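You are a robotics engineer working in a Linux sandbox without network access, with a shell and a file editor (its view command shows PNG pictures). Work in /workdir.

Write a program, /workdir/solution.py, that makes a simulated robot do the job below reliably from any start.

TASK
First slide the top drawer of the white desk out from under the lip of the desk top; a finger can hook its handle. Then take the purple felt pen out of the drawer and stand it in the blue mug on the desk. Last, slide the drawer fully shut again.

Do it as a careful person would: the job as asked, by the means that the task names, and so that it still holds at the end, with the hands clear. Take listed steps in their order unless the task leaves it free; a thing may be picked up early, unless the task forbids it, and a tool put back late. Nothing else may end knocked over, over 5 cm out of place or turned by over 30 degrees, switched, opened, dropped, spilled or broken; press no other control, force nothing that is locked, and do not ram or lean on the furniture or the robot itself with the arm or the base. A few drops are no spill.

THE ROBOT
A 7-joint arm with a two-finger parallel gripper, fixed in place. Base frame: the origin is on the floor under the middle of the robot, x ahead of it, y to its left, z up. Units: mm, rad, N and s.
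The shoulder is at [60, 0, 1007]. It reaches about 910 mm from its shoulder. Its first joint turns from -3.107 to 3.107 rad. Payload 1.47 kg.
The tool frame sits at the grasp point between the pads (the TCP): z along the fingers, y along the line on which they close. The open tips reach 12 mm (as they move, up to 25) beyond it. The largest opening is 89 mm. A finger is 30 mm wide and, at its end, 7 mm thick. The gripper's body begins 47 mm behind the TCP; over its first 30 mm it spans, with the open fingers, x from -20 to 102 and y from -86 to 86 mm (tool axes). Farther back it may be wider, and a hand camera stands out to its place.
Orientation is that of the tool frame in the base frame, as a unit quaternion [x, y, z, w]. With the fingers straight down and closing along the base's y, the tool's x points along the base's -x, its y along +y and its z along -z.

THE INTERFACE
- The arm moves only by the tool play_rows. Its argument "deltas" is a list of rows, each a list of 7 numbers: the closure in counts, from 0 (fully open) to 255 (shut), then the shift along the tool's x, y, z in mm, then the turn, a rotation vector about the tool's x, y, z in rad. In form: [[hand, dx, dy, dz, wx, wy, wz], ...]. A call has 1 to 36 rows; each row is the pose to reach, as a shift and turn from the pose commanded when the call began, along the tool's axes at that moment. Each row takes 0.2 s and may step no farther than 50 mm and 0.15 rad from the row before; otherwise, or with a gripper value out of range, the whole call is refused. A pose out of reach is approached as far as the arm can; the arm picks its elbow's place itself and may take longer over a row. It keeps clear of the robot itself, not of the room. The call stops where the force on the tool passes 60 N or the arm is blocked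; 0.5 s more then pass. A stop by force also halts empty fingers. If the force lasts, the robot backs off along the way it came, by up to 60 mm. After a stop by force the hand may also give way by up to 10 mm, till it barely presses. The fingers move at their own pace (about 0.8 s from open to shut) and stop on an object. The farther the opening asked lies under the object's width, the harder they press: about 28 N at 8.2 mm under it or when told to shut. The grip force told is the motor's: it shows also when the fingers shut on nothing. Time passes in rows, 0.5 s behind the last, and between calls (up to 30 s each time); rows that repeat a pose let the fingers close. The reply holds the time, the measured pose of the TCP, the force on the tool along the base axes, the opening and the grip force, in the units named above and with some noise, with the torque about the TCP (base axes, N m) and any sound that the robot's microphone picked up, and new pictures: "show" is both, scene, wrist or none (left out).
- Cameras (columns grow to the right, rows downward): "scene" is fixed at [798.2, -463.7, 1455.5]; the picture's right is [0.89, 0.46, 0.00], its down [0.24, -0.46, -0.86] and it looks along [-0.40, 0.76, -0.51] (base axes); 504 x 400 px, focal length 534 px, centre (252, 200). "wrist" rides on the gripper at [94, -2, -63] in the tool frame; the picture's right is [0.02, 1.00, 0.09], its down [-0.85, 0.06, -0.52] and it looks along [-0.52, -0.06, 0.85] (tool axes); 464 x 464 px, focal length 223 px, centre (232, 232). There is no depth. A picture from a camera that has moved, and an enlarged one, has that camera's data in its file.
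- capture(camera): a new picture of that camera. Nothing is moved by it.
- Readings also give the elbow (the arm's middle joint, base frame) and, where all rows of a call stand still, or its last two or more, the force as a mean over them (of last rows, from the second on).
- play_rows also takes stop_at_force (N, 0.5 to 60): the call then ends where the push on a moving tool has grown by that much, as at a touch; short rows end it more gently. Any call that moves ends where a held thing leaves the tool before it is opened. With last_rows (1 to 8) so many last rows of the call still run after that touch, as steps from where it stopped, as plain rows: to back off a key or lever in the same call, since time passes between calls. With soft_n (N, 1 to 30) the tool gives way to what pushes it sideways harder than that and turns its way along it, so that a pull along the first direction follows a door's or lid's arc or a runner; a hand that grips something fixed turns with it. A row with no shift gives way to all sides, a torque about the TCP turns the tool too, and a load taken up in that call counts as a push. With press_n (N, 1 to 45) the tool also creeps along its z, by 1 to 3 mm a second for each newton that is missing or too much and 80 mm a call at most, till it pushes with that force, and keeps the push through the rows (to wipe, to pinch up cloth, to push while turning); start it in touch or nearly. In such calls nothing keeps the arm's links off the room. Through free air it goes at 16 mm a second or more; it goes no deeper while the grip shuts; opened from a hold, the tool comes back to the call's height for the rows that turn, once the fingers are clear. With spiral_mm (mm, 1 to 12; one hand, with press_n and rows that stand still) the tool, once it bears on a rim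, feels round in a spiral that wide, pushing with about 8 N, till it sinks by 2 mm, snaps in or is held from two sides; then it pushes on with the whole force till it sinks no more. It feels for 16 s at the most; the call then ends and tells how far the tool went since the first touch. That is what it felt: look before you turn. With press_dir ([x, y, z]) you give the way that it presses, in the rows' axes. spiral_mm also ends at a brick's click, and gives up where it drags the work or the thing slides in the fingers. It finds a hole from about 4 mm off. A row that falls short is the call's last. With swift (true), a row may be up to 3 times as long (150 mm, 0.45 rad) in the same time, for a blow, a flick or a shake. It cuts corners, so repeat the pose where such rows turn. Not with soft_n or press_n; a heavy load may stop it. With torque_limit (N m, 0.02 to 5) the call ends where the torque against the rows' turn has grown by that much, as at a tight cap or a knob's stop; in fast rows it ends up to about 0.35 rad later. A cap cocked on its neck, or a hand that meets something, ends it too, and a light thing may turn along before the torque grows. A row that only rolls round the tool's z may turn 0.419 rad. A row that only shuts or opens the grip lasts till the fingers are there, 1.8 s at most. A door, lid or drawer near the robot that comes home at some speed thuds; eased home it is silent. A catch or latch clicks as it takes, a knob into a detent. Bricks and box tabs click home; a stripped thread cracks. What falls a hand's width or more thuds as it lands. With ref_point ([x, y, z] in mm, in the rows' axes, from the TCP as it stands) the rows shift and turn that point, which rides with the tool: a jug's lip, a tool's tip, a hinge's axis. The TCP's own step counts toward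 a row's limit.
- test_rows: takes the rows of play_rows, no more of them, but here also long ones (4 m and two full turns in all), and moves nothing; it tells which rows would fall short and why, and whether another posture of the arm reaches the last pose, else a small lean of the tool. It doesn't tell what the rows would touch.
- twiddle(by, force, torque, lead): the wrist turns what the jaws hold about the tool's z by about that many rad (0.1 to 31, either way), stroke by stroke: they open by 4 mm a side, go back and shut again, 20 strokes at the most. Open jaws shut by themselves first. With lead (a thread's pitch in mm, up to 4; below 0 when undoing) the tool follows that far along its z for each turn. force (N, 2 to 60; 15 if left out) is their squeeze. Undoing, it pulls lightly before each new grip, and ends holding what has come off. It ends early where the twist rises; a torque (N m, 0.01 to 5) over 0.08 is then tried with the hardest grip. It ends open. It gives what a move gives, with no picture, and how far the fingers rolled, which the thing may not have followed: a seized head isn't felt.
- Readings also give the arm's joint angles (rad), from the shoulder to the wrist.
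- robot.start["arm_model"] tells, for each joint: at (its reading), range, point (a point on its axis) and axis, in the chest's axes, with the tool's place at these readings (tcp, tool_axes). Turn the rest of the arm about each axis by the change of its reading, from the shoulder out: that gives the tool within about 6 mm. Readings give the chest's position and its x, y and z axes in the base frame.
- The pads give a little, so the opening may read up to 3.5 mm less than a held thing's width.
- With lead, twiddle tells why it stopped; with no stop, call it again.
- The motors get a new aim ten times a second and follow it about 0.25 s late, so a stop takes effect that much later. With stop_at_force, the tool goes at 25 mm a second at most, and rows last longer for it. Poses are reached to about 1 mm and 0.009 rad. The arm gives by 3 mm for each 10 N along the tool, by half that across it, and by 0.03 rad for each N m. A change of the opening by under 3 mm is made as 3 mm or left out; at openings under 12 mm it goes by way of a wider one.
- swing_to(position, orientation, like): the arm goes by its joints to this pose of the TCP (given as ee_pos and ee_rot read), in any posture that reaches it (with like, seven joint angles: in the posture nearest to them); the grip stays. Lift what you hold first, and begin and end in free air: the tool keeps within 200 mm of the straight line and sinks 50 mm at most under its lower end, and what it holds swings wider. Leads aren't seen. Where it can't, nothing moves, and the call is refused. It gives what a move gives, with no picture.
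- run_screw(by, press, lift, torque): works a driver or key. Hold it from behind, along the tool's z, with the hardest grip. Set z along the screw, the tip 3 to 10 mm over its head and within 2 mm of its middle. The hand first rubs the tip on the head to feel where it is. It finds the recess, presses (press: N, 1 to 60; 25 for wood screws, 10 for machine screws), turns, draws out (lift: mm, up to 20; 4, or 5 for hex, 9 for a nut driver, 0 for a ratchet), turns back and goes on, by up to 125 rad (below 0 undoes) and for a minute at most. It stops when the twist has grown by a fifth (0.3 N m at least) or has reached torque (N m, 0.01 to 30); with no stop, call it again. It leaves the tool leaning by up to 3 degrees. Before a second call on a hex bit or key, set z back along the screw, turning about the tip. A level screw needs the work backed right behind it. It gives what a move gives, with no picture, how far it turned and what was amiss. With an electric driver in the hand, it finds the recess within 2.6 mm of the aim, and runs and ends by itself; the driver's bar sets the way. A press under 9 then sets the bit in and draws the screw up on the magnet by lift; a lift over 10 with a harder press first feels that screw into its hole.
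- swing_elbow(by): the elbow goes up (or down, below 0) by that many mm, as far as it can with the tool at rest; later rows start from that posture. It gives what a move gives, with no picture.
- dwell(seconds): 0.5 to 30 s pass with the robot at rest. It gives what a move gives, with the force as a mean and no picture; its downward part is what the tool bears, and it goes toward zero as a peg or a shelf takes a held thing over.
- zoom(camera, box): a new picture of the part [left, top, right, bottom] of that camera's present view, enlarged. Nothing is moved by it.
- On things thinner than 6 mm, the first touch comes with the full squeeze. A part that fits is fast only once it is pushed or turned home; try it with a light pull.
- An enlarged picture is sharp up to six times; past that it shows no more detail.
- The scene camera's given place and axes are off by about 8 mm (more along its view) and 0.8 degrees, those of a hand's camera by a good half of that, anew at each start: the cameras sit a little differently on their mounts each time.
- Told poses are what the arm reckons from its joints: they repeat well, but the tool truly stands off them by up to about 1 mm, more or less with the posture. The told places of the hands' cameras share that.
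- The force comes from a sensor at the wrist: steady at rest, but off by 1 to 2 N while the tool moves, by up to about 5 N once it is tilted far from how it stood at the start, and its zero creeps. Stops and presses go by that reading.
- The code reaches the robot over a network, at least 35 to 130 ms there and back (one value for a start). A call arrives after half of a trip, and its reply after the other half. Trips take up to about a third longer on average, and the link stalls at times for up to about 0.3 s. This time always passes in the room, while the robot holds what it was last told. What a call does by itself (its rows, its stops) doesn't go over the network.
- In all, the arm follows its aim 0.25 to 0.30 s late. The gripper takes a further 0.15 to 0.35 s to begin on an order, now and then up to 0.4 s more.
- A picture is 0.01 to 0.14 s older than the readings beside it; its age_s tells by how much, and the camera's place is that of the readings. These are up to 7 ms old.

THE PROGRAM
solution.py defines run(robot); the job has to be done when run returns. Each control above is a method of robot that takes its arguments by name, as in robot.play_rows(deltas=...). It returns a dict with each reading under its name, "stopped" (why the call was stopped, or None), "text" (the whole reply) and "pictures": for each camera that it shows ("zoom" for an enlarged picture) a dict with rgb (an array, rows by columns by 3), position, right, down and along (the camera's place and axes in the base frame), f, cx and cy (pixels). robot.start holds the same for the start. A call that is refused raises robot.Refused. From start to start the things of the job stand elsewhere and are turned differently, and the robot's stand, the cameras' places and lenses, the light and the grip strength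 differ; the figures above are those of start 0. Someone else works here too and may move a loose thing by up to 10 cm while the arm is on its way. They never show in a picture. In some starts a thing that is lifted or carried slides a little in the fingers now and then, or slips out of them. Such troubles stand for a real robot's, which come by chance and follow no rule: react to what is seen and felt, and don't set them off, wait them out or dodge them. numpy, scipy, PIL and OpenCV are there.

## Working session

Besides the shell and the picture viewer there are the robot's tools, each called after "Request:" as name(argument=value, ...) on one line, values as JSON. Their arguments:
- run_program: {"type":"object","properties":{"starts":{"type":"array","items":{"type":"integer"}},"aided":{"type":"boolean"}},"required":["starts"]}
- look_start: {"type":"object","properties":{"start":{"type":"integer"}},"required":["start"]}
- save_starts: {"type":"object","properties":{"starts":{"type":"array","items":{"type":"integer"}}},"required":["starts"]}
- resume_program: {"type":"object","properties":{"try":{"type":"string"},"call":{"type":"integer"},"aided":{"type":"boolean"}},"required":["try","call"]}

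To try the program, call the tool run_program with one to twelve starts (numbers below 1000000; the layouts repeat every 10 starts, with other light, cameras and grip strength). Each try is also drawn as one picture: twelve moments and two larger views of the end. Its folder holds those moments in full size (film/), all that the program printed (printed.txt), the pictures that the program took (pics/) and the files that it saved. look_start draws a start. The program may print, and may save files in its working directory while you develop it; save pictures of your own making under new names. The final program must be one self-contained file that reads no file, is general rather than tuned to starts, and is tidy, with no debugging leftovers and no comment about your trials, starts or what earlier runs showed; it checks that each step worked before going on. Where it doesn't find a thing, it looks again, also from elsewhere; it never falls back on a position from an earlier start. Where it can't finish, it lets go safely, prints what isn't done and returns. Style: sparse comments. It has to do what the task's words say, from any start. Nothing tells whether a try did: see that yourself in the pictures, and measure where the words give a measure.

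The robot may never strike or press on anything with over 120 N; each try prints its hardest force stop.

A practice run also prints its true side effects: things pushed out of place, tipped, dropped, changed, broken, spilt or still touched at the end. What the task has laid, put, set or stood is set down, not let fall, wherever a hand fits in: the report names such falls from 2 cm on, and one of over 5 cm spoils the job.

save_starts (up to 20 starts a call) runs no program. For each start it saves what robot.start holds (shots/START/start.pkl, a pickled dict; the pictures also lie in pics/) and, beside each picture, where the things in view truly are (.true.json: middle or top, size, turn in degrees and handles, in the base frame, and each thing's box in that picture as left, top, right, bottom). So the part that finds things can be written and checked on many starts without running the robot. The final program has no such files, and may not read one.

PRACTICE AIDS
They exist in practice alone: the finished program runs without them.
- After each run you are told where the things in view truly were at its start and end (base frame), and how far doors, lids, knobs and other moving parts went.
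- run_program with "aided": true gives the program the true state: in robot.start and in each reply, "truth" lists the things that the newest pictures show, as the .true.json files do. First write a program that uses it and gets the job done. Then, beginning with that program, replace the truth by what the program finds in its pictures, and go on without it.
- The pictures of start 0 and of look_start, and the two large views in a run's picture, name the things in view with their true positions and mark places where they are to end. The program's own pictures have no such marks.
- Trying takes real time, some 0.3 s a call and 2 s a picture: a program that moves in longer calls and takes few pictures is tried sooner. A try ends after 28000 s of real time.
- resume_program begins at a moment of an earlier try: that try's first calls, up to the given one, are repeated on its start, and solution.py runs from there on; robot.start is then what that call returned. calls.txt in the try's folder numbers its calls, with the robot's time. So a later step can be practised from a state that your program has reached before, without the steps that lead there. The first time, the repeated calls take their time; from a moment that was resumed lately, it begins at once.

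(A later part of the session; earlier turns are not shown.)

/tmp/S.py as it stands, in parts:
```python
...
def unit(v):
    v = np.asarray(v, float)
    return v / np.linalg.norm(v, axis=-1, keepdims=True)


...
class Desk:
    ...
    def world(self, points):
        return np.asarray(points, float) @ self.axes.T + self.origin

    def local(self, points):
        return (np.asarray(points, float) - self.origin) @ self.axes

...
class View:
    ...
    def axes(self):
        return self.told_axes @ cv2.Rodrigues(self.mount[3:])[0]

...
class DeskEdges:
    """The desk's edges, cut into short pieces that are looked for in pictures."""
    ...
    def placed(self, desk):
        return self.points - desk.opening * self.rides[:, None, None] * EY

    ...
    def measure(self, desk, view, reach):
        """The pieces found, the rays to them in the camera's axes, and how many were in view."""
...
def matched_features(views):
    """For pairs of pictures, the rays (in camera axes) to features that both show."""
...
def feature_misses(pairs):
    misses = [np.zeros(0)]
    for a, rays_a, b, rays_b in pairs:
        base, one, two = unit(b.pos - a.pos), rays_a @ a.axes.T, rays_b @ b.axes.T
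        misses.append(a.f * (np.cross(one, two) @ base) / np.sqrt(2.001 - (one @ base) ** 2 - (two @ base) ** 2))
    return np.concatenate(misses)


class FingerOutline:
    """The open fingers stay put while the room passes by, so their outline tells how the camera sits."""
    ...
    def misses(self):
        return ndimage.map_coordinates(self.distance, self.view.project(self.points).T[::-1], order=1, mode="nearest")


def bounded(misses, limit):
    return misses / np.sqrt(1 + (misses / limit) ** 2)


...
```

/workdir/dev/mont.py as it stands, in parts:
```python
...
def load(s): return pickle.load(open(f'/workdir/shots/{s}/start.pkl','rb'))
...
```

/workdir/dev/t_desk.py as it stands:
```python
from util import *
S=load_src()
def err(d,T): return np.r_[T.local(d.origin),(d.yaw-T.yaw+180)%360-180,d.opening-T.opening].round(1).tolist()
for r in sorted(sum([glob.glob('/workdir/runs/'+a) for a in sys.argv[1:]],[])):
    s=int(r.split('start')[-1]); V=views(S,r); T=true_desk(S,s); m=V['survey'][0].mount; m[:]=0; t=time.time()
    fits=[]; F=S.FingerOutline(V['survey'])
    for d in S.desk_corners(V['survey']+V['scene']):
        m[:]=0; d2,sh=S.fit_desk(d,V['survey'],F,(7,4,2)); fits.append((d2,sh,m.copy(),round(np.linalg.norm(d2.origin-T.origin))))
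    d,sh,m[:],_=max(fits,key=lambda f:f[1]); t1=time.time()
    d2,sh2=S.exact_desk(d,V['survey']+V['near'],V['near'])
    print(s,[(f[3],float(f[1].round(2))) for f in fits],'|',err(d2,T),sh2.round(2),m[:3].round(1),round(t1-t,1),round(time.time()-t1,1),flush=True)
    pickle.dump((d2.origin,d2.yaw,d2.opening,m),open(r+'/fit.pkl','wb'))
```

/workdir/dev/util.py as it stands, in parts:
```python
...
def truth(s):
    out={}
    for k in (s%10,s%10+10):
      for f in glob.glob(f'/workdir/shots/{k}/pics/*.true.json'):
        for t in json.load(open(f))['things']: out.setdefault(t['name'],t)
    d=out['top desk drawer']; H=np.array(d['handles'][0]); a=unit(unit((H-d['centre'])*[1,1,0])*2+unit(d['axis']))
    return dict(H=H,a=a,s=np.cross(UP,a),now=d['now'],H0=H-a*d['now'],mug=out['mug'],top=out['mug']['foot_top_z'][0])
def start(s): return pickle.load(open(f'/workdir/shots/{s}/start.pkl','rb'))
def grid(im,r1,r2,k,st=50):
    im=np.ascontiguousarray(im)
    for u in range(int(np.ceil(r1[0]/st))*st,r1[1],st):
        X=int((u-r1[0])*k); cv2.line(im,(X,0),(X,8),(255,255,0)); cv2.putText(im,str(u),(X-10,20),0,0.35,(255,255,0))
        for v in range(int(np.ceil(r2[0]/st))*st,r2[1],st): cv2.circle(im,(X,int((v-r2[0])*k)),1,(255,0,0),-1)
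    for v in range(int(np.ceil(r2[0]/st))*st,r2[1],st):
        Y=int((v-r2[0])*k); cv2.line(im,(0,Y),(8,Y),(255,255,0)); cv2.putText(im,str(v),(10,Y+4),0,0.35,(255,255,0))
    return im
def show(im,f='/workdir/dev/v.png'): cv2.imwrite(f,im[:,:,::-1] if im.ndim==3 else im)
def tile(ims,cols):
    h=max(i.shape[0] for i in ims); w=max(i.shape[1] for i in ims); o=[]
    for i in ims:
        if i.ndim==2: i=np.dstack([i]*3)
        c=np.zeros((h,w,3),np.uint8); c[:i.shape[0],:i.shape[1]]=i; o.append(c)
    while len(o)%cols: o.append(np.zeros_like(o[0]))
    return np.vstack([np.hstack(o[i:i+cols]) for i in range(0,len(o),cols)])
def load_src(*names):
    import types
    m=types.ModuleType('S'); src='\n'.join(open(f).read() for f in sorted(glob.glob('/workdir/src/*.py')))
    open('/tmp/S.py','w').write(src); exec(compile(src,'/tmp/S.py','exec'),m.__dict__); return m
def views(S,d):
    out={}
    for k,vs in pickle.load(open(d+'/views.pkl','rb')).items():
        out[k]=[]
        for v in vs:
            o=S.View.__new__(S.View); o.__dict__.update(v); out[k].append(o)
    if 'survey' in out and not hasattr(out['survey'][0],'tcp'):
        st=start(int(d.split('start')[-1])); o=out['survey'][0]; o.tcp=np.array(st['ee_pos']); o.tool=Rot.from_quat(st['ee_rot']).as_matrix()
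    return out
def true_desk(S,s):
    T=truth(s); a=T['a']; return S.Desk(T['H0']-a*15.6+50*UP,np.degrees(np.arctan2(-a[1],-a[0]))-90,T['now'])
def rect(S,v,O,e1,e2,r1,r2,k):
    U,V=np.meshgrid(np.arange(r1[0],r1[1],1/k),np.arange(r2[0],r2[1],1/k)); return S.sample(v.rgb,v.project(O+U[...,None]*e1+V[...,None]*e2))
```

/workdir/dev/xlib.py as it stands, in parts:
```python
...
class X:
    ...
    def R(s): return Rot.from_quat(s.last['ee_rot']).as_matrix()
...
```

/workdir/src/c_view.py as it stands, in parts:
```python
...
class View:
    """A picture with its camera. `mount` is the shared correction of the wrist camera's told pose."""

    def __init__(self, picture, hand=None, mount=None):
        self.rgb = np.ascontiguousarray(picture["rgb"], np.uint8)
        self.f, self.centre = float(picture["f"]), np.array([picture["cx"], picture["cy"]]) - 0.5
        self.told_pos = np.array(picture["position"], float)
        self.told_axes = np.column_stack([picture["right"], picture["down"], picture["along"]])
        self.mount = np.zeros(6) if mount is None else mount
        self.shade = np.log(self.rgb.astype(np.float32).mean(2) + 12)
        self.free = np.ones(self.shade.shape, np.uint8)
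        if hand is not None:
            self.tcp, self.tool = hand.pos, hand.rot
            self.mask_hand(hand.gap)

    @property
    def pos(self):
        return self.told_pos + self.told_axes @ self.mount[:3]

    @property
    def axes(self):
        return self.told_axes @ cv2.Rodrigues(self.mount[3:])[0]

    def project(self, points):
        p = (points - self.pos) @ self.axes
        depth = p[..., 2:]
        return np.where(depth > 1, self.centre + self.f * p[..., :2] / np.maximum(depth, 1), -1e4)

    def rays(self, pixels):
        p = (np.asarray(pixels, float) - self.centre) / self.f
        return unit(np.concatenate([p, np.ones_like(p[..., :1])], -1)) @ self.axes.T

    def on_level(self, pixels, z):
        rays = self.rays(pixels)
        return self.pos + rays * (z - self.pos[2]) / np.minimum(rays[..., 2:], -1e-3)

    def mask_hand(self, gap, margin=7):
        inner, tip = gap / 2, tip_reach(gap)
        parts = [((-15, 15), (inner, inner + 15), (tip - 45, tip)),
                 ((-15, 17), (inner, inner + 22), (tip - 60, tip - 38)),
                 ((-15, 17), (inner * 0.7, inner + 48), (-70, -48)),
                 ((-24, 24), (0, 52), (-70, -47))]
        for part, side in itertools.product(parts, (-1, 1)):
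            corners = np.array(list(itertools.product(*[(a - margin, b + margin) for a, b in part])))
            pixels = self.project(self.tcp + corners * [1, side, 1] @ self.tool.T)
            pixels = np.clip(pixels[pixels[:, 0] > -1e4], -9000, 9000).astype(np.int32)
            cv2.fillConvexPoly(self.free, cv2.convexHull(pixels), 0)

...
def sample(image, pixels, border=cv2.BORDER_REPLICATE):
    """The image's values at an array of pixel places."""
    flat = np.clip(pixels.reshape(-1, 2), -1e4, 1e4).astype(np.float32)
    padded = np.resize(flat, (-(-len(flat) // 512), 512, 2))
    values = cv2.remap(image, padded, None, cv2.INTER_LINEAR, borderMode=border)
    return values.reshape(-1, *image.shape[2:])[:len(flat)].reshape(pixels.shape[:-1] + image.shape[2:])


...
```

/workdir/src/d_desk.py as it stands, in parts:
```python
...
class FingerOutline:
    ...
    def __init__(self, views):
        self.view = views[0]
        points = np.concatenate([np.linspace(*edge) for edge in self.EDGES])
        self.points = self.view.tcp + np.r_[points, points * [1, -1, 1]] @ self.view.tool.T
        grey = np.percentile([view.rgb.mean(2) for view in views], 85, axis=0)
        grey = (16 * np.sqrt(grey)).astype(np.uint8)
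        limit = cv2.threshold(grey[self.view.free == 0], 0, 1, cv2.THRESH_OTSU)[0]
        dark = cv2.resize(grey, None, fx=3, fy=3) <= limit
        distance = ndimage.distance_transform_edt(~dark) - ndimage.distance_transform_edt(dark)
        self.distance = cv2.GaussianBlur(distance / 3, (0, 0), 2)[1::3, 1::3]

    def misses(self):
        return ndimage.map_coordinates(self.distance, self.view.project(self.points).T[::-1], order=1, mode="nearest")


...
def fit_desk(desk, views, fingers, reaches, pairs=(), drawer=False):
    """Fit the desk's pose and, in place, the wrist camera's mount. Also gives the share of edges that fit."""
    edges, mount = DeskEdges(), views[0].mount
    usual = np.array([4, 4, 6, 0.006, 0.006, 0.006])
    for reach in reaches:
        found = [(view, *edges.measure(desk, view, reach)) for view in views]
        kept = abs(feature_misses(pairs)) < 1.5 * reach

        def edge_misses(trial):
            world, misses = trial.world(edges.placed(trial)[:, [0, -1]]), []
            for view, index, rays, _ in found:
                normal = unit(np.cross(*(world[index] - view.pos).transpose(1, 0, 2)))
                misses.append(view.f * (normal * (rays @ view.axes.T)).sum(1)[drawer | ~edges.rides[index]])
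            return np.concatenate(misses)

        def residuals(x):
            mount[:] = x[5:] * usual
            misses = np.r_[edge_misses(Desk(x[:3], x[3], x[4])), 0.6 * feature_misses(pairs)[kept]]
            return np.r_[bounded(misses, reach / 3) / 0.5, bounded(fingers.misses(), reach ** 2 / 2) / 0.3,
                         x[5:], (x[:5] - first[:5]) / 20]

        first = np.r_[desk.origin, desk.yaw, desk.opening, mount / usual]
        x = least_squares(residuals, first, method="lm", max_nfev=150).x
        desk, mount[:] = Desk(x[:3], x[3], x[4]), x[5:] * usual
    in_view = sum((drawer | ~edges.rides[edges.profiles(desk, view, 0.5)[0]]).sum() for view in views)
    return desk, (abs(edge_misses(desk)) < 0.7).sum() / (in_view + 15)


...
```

```bash
cd /workdir/dev && cat > t_view.py <<'E'
from util import *
from scipy.optimize import least_squares
S=load_src(); E=S.DeskEdges(); np.set_printoptions(suppress=True,linewidth=200)
us=np.array([4,4,6,.006,.006,.006])
for s in map(int,sys.argv[1:]):
    r=f'/workdir/runs/011_start{s}'; V=views(S,r); vs=V['survey']+V['near']; T=true_desk(S,s); m=vs[0].mount; o,y,op,m[:]=pickle.load(open(r+'/fit.pkl','rb')); D=S.Desk(o,y,op)
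    m0=m.copy(); print(s,m0[:3].round(1),np.degrees(m0[3:]).round(2))
    for v in vs:
        m[:]=m0
        for reach in (4,2,2):
            i,rays,_=E.measure(T,v,reach); w=T.world(E.placed(T)[:,[0,-1]])
            def res(x):
                m[3:]=m0[3:]+x*.006; n=S.unit(np.cross(*(w[i]-v.pos).transpose(1,0,2))); return np.r_[S.bounded(v.f*(n*(rays@v.axes.T)).sum(1),reach/3)/.4,x]
            x=least_squares(res,(m[3:]-m0[3:])/.006).x; e=res(x)[:-3]*.4
        print('  ',T.local(v.pos).round(),(v.axes[:,2]@T.axes).round(2),len(i),np.degrees(x*.006).round(2),'world',np.degrees(v.axes@x*.006).round(2),np.median(abs(e)).round(2) if len(e) else '')
E
python t_view.py 0 1 2; cat ../runs/011_start0/calls.txt | cut -c1-150 | head -40
```

```text
0 [ 6.4  2.6 -1.8] [ 0.1  -0.38  0.12]
   [ 154. -323.  375.] [ 0.43  0.31 -0.85] 48 [-0.05 -0.25 -0.12] world [-0.28 -0.06 -0.03] 0.11
   [ 136. -292.  542.] [ 0.51  0.12 -0.85] 53 [-0.12 -0.23 -0.  ] world [-0.23 -0.06 -0.11] 0.14
   [ 191. -176.  541.] [ 0.14 -0.51 -0.85] 12 [-0.2   0.11  0.07] world [-0.23 -0.05  0.01] 0.09
   [ 311. -234.  541.] [-0.52 -0.11 -0.85] 49 [0.16 0.06 0.22] world [-0.21 -0.07 -0.17] 0.19
   [ 250. -350.  541.] [-0.11  0.52 -0.85] 69 [ 0.23 -0.18 -0.01] world [-0.26 -0.06 -0.11] 0.05
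   [ -5. -64. 381.] [-0.07  0.39 -0.92] 19 [0.44 0.16 0.2 ] world [-0.41  0.19 -0.24] 0.08
   [-147. -238.  231.] [ 0.34  0.68 -0.65] 75 [ 0.4  -0.24 -0.09] world [-0.38  0.21 -0.19] 0.2
   [ 150. -246.  227.] [-0.43  0.57 -0.7 ] 71 [0.12 0.44 0.14] world [-0.44  0.14 -0.11] 0.28
1 [-1.5 -3.2 -1. ] [-0.17  0.53 -0.03]
   [ -71. -431.  453.] [ 0.34  0.36 -0.87] 77 [-0.06  0.25 -0.03] world [ 0.2  -0.09  0.14] 0.03
   [ -73. -427.  524.] [ 0.36  0.34 -0.87] 84 [-0.03  0.26 -0.06] world [ 0.19 -0.06  0.18] 0.02
   [ -49. -296.  524.] [ 0.35 -0.35 -0.87] 35 [ 0.26  0.14 -0.14] world [ 0.24 -0.07  0.22] 0.1
   [  86. -324.  525.] [-0.37 -0.32 -0.87] 46 [-0.01 -0.25 -0.21] world [ 0.32 -0.03  0.06] 0.06
   [  59. -452.  526.] [-0.34  0.35 -0.87] 65 [-0.23  0.04 -0.11] world [ 0.24 -0.04  0.09] 0.04
   [  3. -60. 381.] [-0.14  0.21 -0.97] 20 [-0.16  0.07 -0.01] world [0.11 0.12 0.05] 0.16
   [-140. -243.  229.] [ 0.21  0.69 -0.69] 72 [-0.14  0.09  0.08] world [ 0.17 -0.07 -0.  ] 0.15
   [ 152. -238.  232.] [-0.34  0.48 -0.81] 73 [ 0.19 -0.1   0.03] world [ 0.08 -0.15 -0.14] 0.16
2 [1.3 0.7 4.1] [0.45 0.87 0.1 ]
   [-196. -146.  395.] [ 0.37  0.39 -0.84] 42 [ 0.02 -0.17 -0.  ] world [-0.14  0.   -0.09] 0.22
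   [-209. -133.  538.] [ 0.45  0.3  -0.84] 21 [ 0.   -0.19  0.03] world [-0.14  0.02 -0.12] 0.04
   [-194.   -8.  539.] [ 0.31 -0.44 -0.84] 19 [-0.16  0.02  0.06] world [-0.17 -0.02 -0.03] 0.03
   [-65. -26. 539.] [-0.46 -0.29 -0.84] 11 [0.01 0.14 0.14] world [-0.19  0.03 -0.04] 0.11
   [ -85. -150.  539.] [-0.29  0.46 -0.84] 38 [ 0.16 -0.05  0.15] world [-0.14  0.07 -0.16] 0.12
   [ -1. -57. 376.] [-0.04  0.41 -0.91] 13 [-0.21 -0.25  0.07] world [ 0.12 -0.28 -0.13] 0.06
   [ -72. -250.  228.] [ 0.11  0.75 -0.65] 71 [ 0.07 -0.09 -0.02] world [-0.1   0.01 -0.06] 0.18
   [ 148. -237.  228.] [-0.28  0.72 -0.64] 73 [ 0.1  -0.02 -0.08] world [-0.13 -0.02  0.03] 0.2
1 0.1 s capture
2 1.7 s play_rows
3 2.9 s swing_to
4 3.7 s play_rows
5 3.8 s capture
6 6.3 s swing_to
7 7.1 s play_rows
8 7.2 s capture
9 9.8 s swing_to
10 10.6 s play_rows
11 10.6 s capture
12 13.2 s swing_to
13 14.0 s play_rows
14 14.0 s capture
15 14.1 s capture
16 16.6 s swing_to
17 17.4 s play_rows
18 17.5 s capture
19 23.9 s swing_to
20 24.6 s play_rows
21 24.7 s capture
22 28.1 s swing_to
23 29.0 s play_rows
24 29.1 s capture
25 31.1 s swing_to
26 32.1 s play_rows
27 33.1 s play_rows
28 36.7 s play_rows
29 37.5 s play_rows
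30 42.5 s play_rows
31 43.7 s play_rows
32 44.7 s play_rows
33 45.7 s play_rows
34 46.9 s play_rows
35 48.5 s play_rows
36 50.1 s play_rows
37 52.1 s play_rows
38 54.1 s play_rows
39 56.1 s play_rows
40 58.1 s play_rows
```

```bash
cd /workdir/dev && cat > t_tilt.py <<'E'
from util import *
from scipy.optimize import least_squares
S=load_src(); E=S.DeskEdges(); np.set_printoptions(suppress=True,linewidth=200)
us=np.array([4,4,6,.006,.006,.006])
for s in range(10):
    r=f'/workdir/runs/011_start{s}'; V=views(S,r); vs=V['survey']+V['near']; T=true_desk(S,s); m=vs[0].mount; o,y,op,m[:]=pickle.load(open(r+'/fit.pkl','rb')); D=S.Desk(o,y,op)
    p=S.matched_features(vs); import copy; f0=copy.copy(vs[0]); F=S.FingerOutline([f0]+vs[1:]); kept=abs(S.feature_misses(p))<3
    found=[(v,*E.measure(D,v,2.5)) for v in vs]
    back=(vs[0].tcp-vs[0].told_pos)@vs[0].told_axes
    base=[(v.told_pos+v.told_axes@back,v.told_axes.copy()) for v in vs]
    m0=m.copy(); out=[]
    for use in ((0,0),(1,0),(1,1)):
        def res(x):
            m[:]=x[:6]*us; d=S.Desk(x[-5:-2],x[-2],x[-1]); w=d.world(E.placed(d)[:,[0,-1]]); o=[]
            for j,(v,(t,a)) in enumerate(zip(vs,base)):
                k=max(0,j-4); v.told_axes=cv2.Rodrigues(x[6:9]*.003*use[0]+x[9+3*k:12+3*k]*.0017*use[1])[0]@a; v.told_pos=t-v.told_axes@back
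            for v,i,rays,_ in found:
                n=S.unit(np.cross(*(w[i]-v.pos).transpose(1,0,2))); o.append(v.f*(n*(rays@v.axes.T)).sum(1))
            return np.r_[S.bounded(np.r_[np.concatenate(o),.6*S.feature_misses(p)[kept]],.8)/.5,S.bounded(F.misses(),1)/.3,x[:-5],(x[-5:]-x0[-5:])/20]
        x0=np.r_[m0/us,np.zeros(15),D.origin,D.yaw,D.opening]; R=least_squares(res,x0,max_nfev=15); x=R.x
        out+=[round(R.cost),T.local(x[-5:-2]).round(1)]
    print(s,*out,np.degrees(x[6:9]*.003).round(2))
E
time python t_tilt.py
```

```text
0 237 [-2.6  0.4  3.9] 208 [-0.3  0.7  2.6] 186 [-0.8  1.   1.8] [-0.16  0.07 -0.33]
1 229 [ 1.4 -3.3  0.4] 200 [ 0.4 -1.4  0.7] 182 [ 1.1 -1.4  0.1] [ 0.08 -0.1   0.14]
2 156 [-1.3  1.3 -1. ] 154 [-0.7  1.1 -1.1] 152 [-0.7  1.1 -1. ] [-0.08 -0.02  0.04]
3 136 [-0.3  0.6 -0.4] 135 [-0.8  0.6 -0.4] 133 [-0.6  0.7 -0.6] [-0.01  0.05  0.02]
4 152 [-0.9 -0.7 -0.9] 150 [-0.8 -0.3 -0.9] 147 [-1.1 -0.3 -1.2] [-0.01 -0.04  0.05]
5 129 [ 0.8  0.1 -1.2] 121 [ 0.3  0.8 -1.4] 112 [ 0.5  0.9 -1.1] [0.14 0.06 0.14]
6 171 [-0.2  0.9 -0.7] 168 [ 0.4  1.4 -0.8] 166 [ 0.3  1.3 -0.9] [-0.07 -0.04  0.05]
7 146 [-0.9 -0.3  0.4] 143 [-0.2  0.3  0.4] 142 [-0.1  0.4  0.4] [ 0.08 -0.07  0.  ]
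8 163 [ 1.1  0.7 -1.4] 157 [ 0.   1.2 -1.4] 156 [-0.   1.2 -1.4] [0.12 0.03 0.03]
9 181 [ 0.8  1.  -1.1] 175 [-0.1  1.5 -0.9] 171 [ 0.4  1.6 -1.3] [ 0.04 -0.04 -0.1 ]
real	0m23.090s
user	0m39.037s
sys	0m0.644s
```

```bash
cd /workdir && python - <<'E'
s=open('src/c_view.py').read()
s=s.replace('''    """A picture with its camera. `mount` is the shared correction of the wrist camera's told pose."""
''','''    """A picture with its camera.

    `mount` is the correction that all wrist pictures share: the camera's shift and turn on its
    bracket, and the whole hand's tilt against its told pose.
    """
''')
s=s.replace("np.zeros(6) if mount is None","np.zeros(9) if mount is None").replace("self.mount = np.zeros(6)","self.mount = np.zeros(9)")
s=s.replace("""        if hand is not None:
            self.tcp, self.tool = hand.pos, hand.rot
""","""        self.tcp, self.tool = self.told_pos, self.told_axes
        if hand is not None:
            self.tcp, self.tool = hand.pos, hand.rot
""")
s=s.replace("""    @property
    def pos(self):
        return self.told_pos + self.told_axes @ self.mount[:3]

    @property
    def axes(self):
        return self.told_axes @ cv2.Rodrigues(self.mount[3:])[0]
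""","""    @property
    def tilt(self):
        return cv2.Rodrigues(self.mount[6:])[0]

    @property
    def pos(self):
        return self.tcp + self.tilt @ (self.told_pos + self.told_axes @ self.mount[:3] - self.tcp)

    @property
    def axes(self):
        return self.tilt @ self.told_axes @ cv2.Rodrigues(self.mount[3:6])[0]

    def on_tool(self, points):
        return self.tcp + points @ (self.tilt @ self.tool).T
""")
s=s.replace("self.project(self.tcp + corners * [1, side, 1] @ self.tool.T)","self.project(self.on_tool(corners * [1, side, 1]))")
open('src/c_view.py','w').write(s)
s=open('src/d_desk.py').read()
s=s.replace("self.points = self.view.tcp + np.r_[points, points * [1, -1, 1]] @ self.view.tool.T","self.points = np.r_[points, points * [1, -1, 1]]")
s=s.replace("""        return ndimage.map_coordinates(self.distance, self.view.project(self.points).T[::-1], order=1, mode="nearest")""","""        pixels = self.view.project(self.view.on_tool(self.points))
        return ndimage.map_coordinates(self.distance, pixels.T[::-1], order=1, mode="nearest")""")
s=s.replace("usual = np.array([4, 4, 6, 0.006, 0.006, 0.006])","usual = np.array([4, 4, 6, 0.006, 0.006, 0.006, 0.003, 0.003, 0.003])")
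s=s.replace("max_nfev=150","max_nfev=180")
open('src/d_desk.py','w').write(s)
s=open('dev/util.py').read()
i=s.index("    if 'survey' in out and not hasattr"); j=s.index("    return out\ndef true_desk")
s=s[:i]+"""    if 'survey' in out and not hasattr(out['survey'][0],'tcp'):
        st=start(int(d.split('start')[-1])); o=out['survey'][0]; P=np.array(st['ee_pos']); R=Rot.from_quat(st['ee_rot']).as_matrix()
        back=(P-o.told_pos)@o.told_axes; rel=o.told_axes.T@R; m=np.zeros(9)
        for k,vs in out.items():
            for v in vs:
                v.tcp=v.told_pos+v.told_axes@back; v.tool=v.told_axes@rel; v.mount=m if k!='scene' else np.zeros(9)
"""+s[j:]
s+="""
def fitted(S,r):
    V=views(S,r); o,y,op,m=pickle.load(open(r+'/fit.pkl','rb')); V['survey'][0].mount[:]=m; return V,S.Desk(o,y,op)
"""
open('dev/util.py','w').write(s)
E
cd dev; python t_desk.py '011_*' | cut -d'|' -f2; python - <<'E'
from util import *
S=load_src(); ims=[]
for s in (0,1,2,3,4,6,7,9):
    V,D=fitted(S,f'/workdir/runs/011_start{s}'); c=np.array(truth(s)['mug']['centre'])
    for v in V['mug']+V['near'][1:2]+V['scene']:
        p=v.project(c); h=v.f*85/np.linalg.norm(v.pos-c)
        U,W=np.meshgrid(np.linspace(-h,h,190),np.linspace(-h,h,190)); ims.append(S.sample(v.rgb,np.dstack([U,W])+p,cv2.BORDER_CONSTANT))
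show(tile(ims,8))
E
```

```text
 [-0.5, 0.5, 2.7, -0.4, -0.0] 0.82 [ 6.1  2.5 -1.7] 3.7 3.2
 [0.4, -1.6, 1.2, -0.1, -0.6] 0.91 [-1.3 -3.2 -0.9] 4.1 3.1
 [-0.7, 1.4, -0.9, 0.1, -0.2] 0.9 [1.3 0.7 4.1] 3.9 2.6
 [-0.8, 0.6, -0.2, -0.1, 0.1] 0.84 [-1.8 -0.3  0.9] 4.1 2.9
 [-0.8, -0.2, -1.0, 0.1, -0.2] 0.87 [-4.1 -1.   1.9] 4.7 2.6
 [0.3, 0.5, -1.2, 0.0, 0.3] 0.91 [3.  0.2 2.1] 3.2 2.6
 [0.5, 1.4, -0.8, 0.1, 0.4] 0.93 [ 0.3  2.4 -8.1] 3.4 2.4
 [-0.4, 0.7, 0.4, -0.2, -0.1] 0.85 [5.4 1.9 6.7] 3.5 3.1
 [0.2, 1.2, -1.4, 0.0, 0.2] 0.94 [ 4.1 -0.7 -1.1] 3.0 2.1
 [-0.1, 1.8, -1.0, -0.1, 0.3] 0.9 [3.1 3.5 8.2] 3.9 2.5
```

View /workdir/dev/v.png

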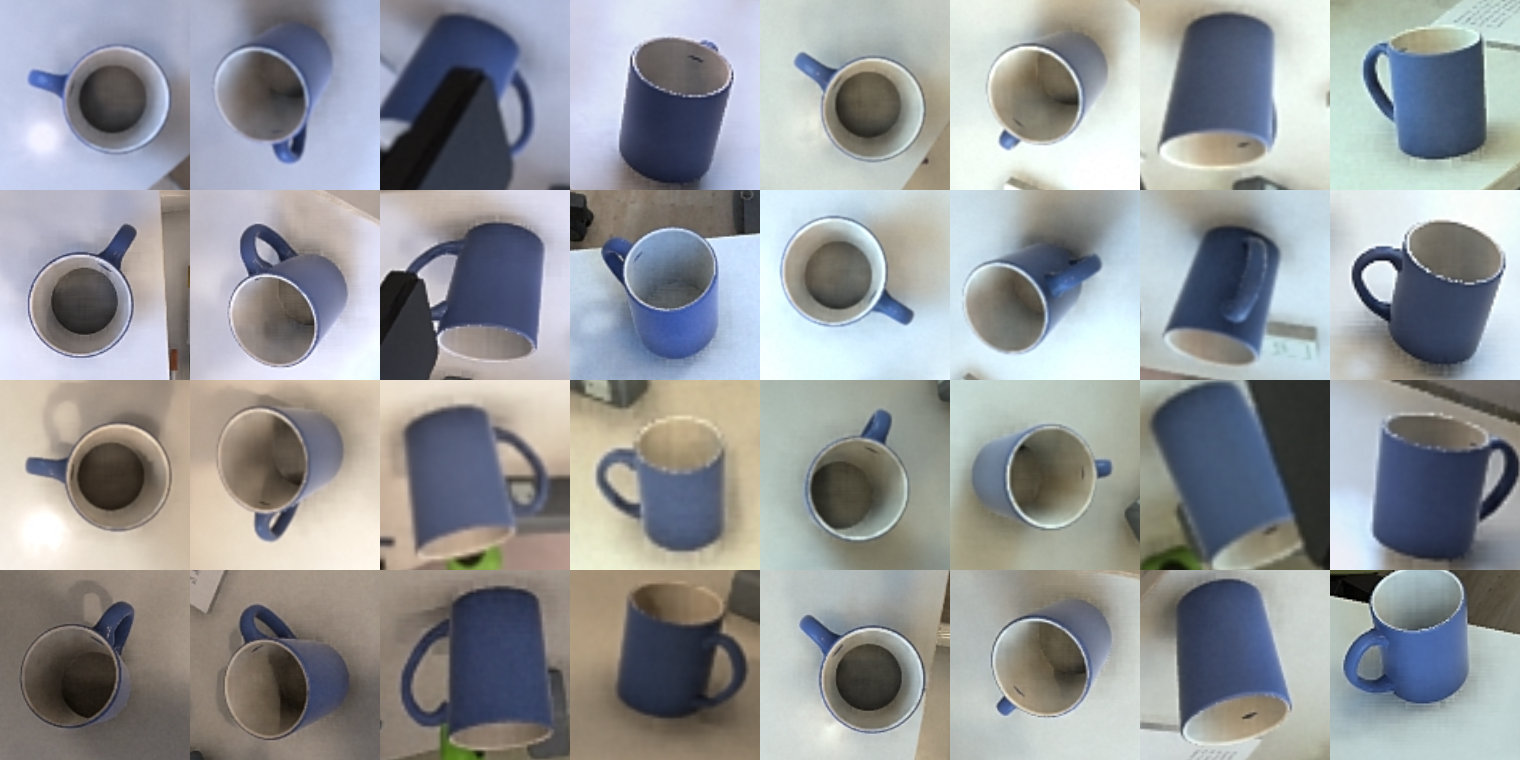

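```bash
cd /workdir/dev; python - <<'E'
from util import *
S=load_src(); ims=[]
OP={0:331.7,1:350,2:304.6,3:235,4:250.7,6:269.6,7:356.5,9:314.5}
for s in OP:
    V,D=fitted(S,f'/workdir/runs/011_start{s}')
    v=V['drawer'][1]
    ims.append(grid(rect(S,v,D.world((0,-OP[s],-231)),D.right,-D.inward,(-200,200),(-460,0),1),(-200,200),(-460,0),1))
show(tile(ims,4))
E
```

```text
(no output)
```

View /workdir/dev/v.png

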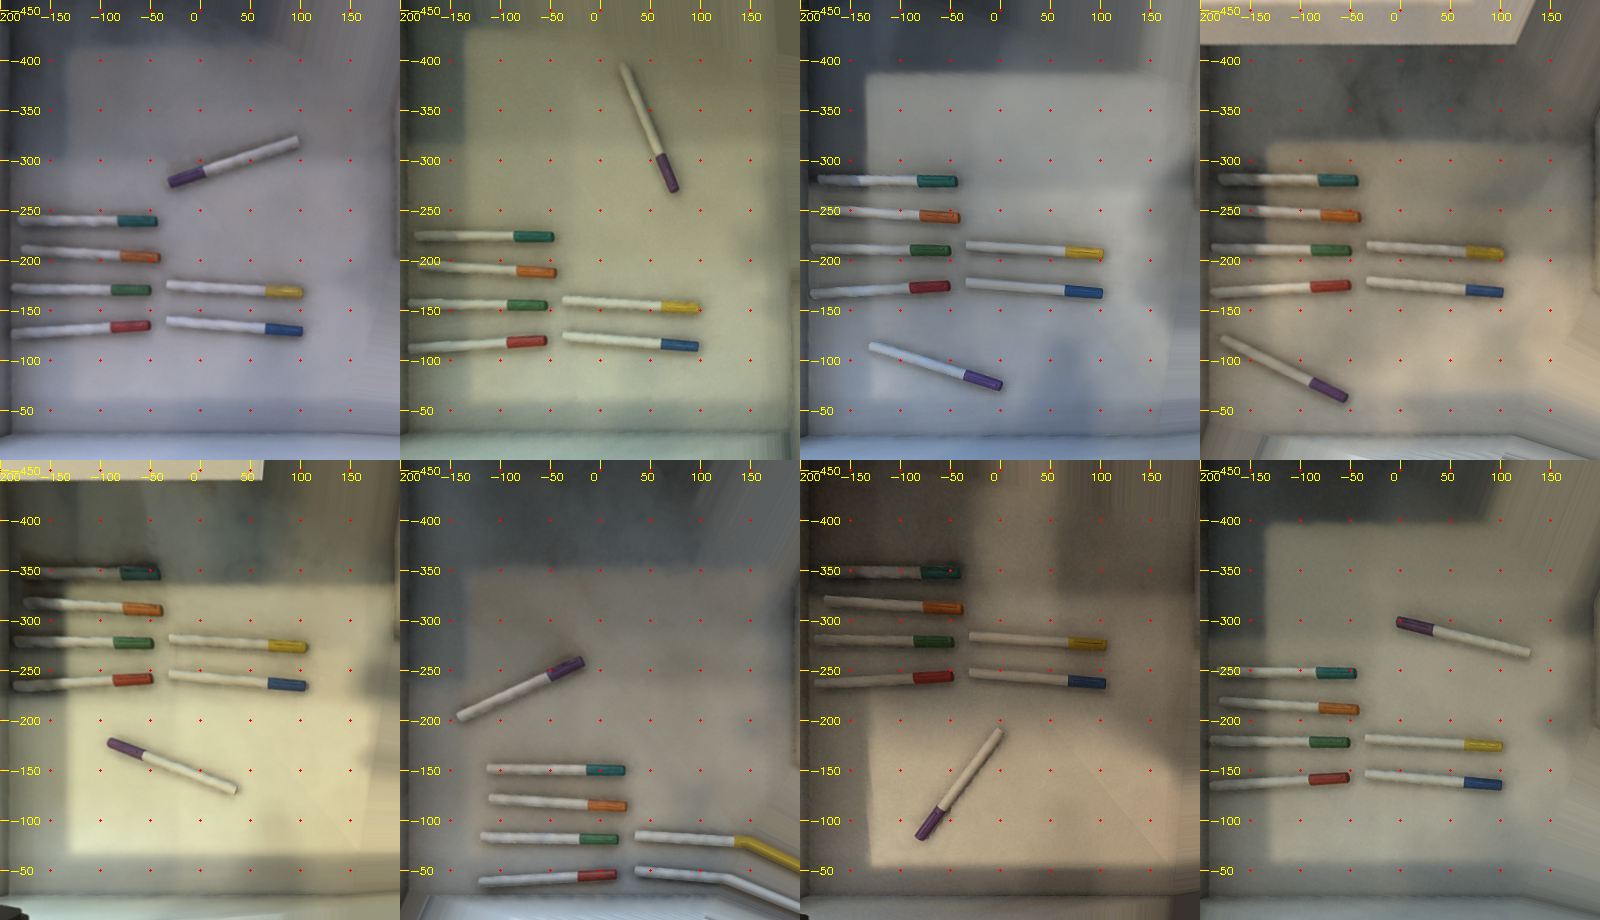

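```bash
cd /workdir/dev; python - <<'E'
from util import *
from scipy import ndimage
S=load_src(); ims=[]
OP={0:331.7,1:350,2:304.6,3:235,4:250.7,6:269.6,7:356.5,9:314.5}
for s in OP:
    V,D=fitted(S,f'/workdir/runs/011_start{s}')
    for v in V['drawer'][:2]:
        im=rect(S,v,D.world((0,-OP[s],-231)),D.right,-D.inward,(-200,200),(-460,0),1).astype(np.float32)
        L=np.log(cv2.GaussianBlur(im,(0,0),1.5)+6); c=L[...,[0,2]]-L[...,1:2]
        bg=cv2.resize(ndimage.median_filter(c[::4,::4],(13,13,1)),c.shape[1::-1]); d=c-bg
        mag=np.sqrt(d[...,0]**2+d[...,1]**2-d[...,0]*d[...,1])
        lab,n=ndimage.label(mag>0.2); o=[]
        for i in range(1,n+1):
            k=lab==i
            if k.sum()>100: m=np.median(d[k&(mag>0.6*mag[k].max())],0); o.append((round(np.degrees(np.arctan2(m[1],m[0]))),int(k.sum()),*m.astype(float).round(2).tolist()))
        print(s,*sorted(o))
    ims.append(np.clip(128+300*np.dstack([d[...,0],0*mag,d[...,1]])-100*d.sum(2,keepdims=True),0,255).astype(np.uint8))
show(tile(ims,4))
E
```

```text
0 (-146, 269, -0.31, -0.21) (-76, 481, 0.13, -0.51) (-29, 447, 0.36, -0.2) (9, 412, 0.56, 0.09) (63, 239, 0.16, 0.31) (135, 390, -0.33, 0.33) (180, 316, -0.44, 0.0)
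0 (-148, 323, -0.36, -0.22) (-79, 493, 0.11, -0.56) (-40, 504, 0.39, -0.33) (1, 471, 0.62, 0.01) (61, 291, 0.18, 0.32) (133, 407, -0.32, 0.35) (178, 401, -0.56, 0.02)
1 (-145, 247, -0.3, -0.21) (-76, 463, 0.12, -0.5) (-33, 436, 0.33, -0.22) (5, 396, 0.52, 0.04) (62, 225, 0.17, 0.31) (131, 362, -0.28, 0.33) (178, 339, -0.45, 0.02)
1 (-148, 354, -0.38, -0.24) (-80, 513, 0.13, -0.71) (-43, 502, 0.42, -0.4) (1, 488, 0.65, 0.01) (61, 328, 0.21, 0.38) (132, 410, -0.35, 0.39) (176, 420, -0.6, 0.04)
2 (-140, 311, -0.35, -0.29) (-75, 498, 0.16, -0.61) (-32, 478, 0.41, -0.26) (6, 462, 0.7, 0.08) (65, 319, 0.16, 0.34) (139, 408, -0.38, 0.34) (180, 404, -0.47, 0.0)
2 (-179, 470, -0.63, -0.01) (-143, 388, -0.41, -0.31) (-78, 529, 0.18, -0.82) (-37, 537, 0.51, -0.39) (7, 522, 0.8, 0.1) (67, 383, 0.18, 0.42) (138, 444, -0.44, 0.4)
3 (-143, 289, -0.33, -0.24) (-80, 554, 0.15, -0.81) (-39, 556, 0.43, -0.35) (2, 484, 0.7, 0.02) (65, 322, 0.18, 0.39) (130, 410, -0.34, 0.4) (172, 429, -0.48, 0.07)
3 (-148, 336, -0.37, -0.23) (-82, 535, 0.12, -0.8) (-49, 548, 0.41, -0.48) (-8, 500, 0.68, -0.1) (63, 351, 0.2, 0.4) (126, 421, -0.32, 0.44) (167, 452, -0.5, 0.11)
4 (-144, 167, -0.25, -0.18) (-78, 467, 0.11, -0.52) (-39, 474, 0.33, -0.26) (-7, 418, 0.53, -0.07) (60, 156, 0.17, 0.28) (123, 341, -0.21, 0.32) (174, 319, -0.31, 0.03)
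4 (-146, 326, -0.29, -0.2) (-82, 522, 0.11, -0.77) (-50, 526, 0.4, -0.48) (-13, 486, 0.65, -0.15) (61, 279, 0.2, 0.36) (122, 420, -0.26, 0.41) (172, 416, -0.35, 0.05)
6 (-149, 262, -0.33, -0.2) (-81, 466, 0.08, -0.54) (-42, 485, 0.34, -0.3) (0, 444, 0.52, -0.0) (63, 214, 0.15, 0.3) (129, 361, -0.26, 0.33) (175, 375, -0.51, 0.05)
6 (-156, 352, -0.38, -0.17) (-83, 981, 0.08, -0.68) (-47, 498, 0.38, -0.41) (-5, 504, 0.57, -0.05) (62, 360, 0.2, 0.38) (172, 428, -0.6, 0.09)
7 (-142, 325, -0.37, -0.29) (-82, 560, 0.14, -0.96) (-52, 589, 0.45, -0.58) (-11, 523, 0.82, -0.15) (58, 290, 0.24, 0.39) (126, 419, -0.31, 0.43) (177, 464, -0.52, 0.03)
7 (-139, 393, -0.39, -0.34) (-80, 546, 0.16, -0.94) (-49, 597, 0.5, -0.57) (-6, 539, 0.79, -0.08) (59, 351, 0.25, 0.42) (126, 439, -0.3, 0.42) (178, 516, -0.5, 0.02)
9 (-148, 325, -0.37, -0.24) (-82, 509, 0.11, -0.77) (-48, 504, 0.38, -0.43) (-8, 465, 0.65, -0.09) (60, 285, 0.19, 0.34) (128, 421, -0.34, 0.43) (174, 424, -0.55, 0.06)
9 (-148, 349, -0.36, -0.22) (-83, 499, 0.09, -0.72) (-51, 514, 0.4, -0.49) (-9, 473, 0.64, -0.1) (59, 315, 0.19, 0.33) (129, 416, -0.33, 0.41) (174, 449, -0.57, 0.06)
```

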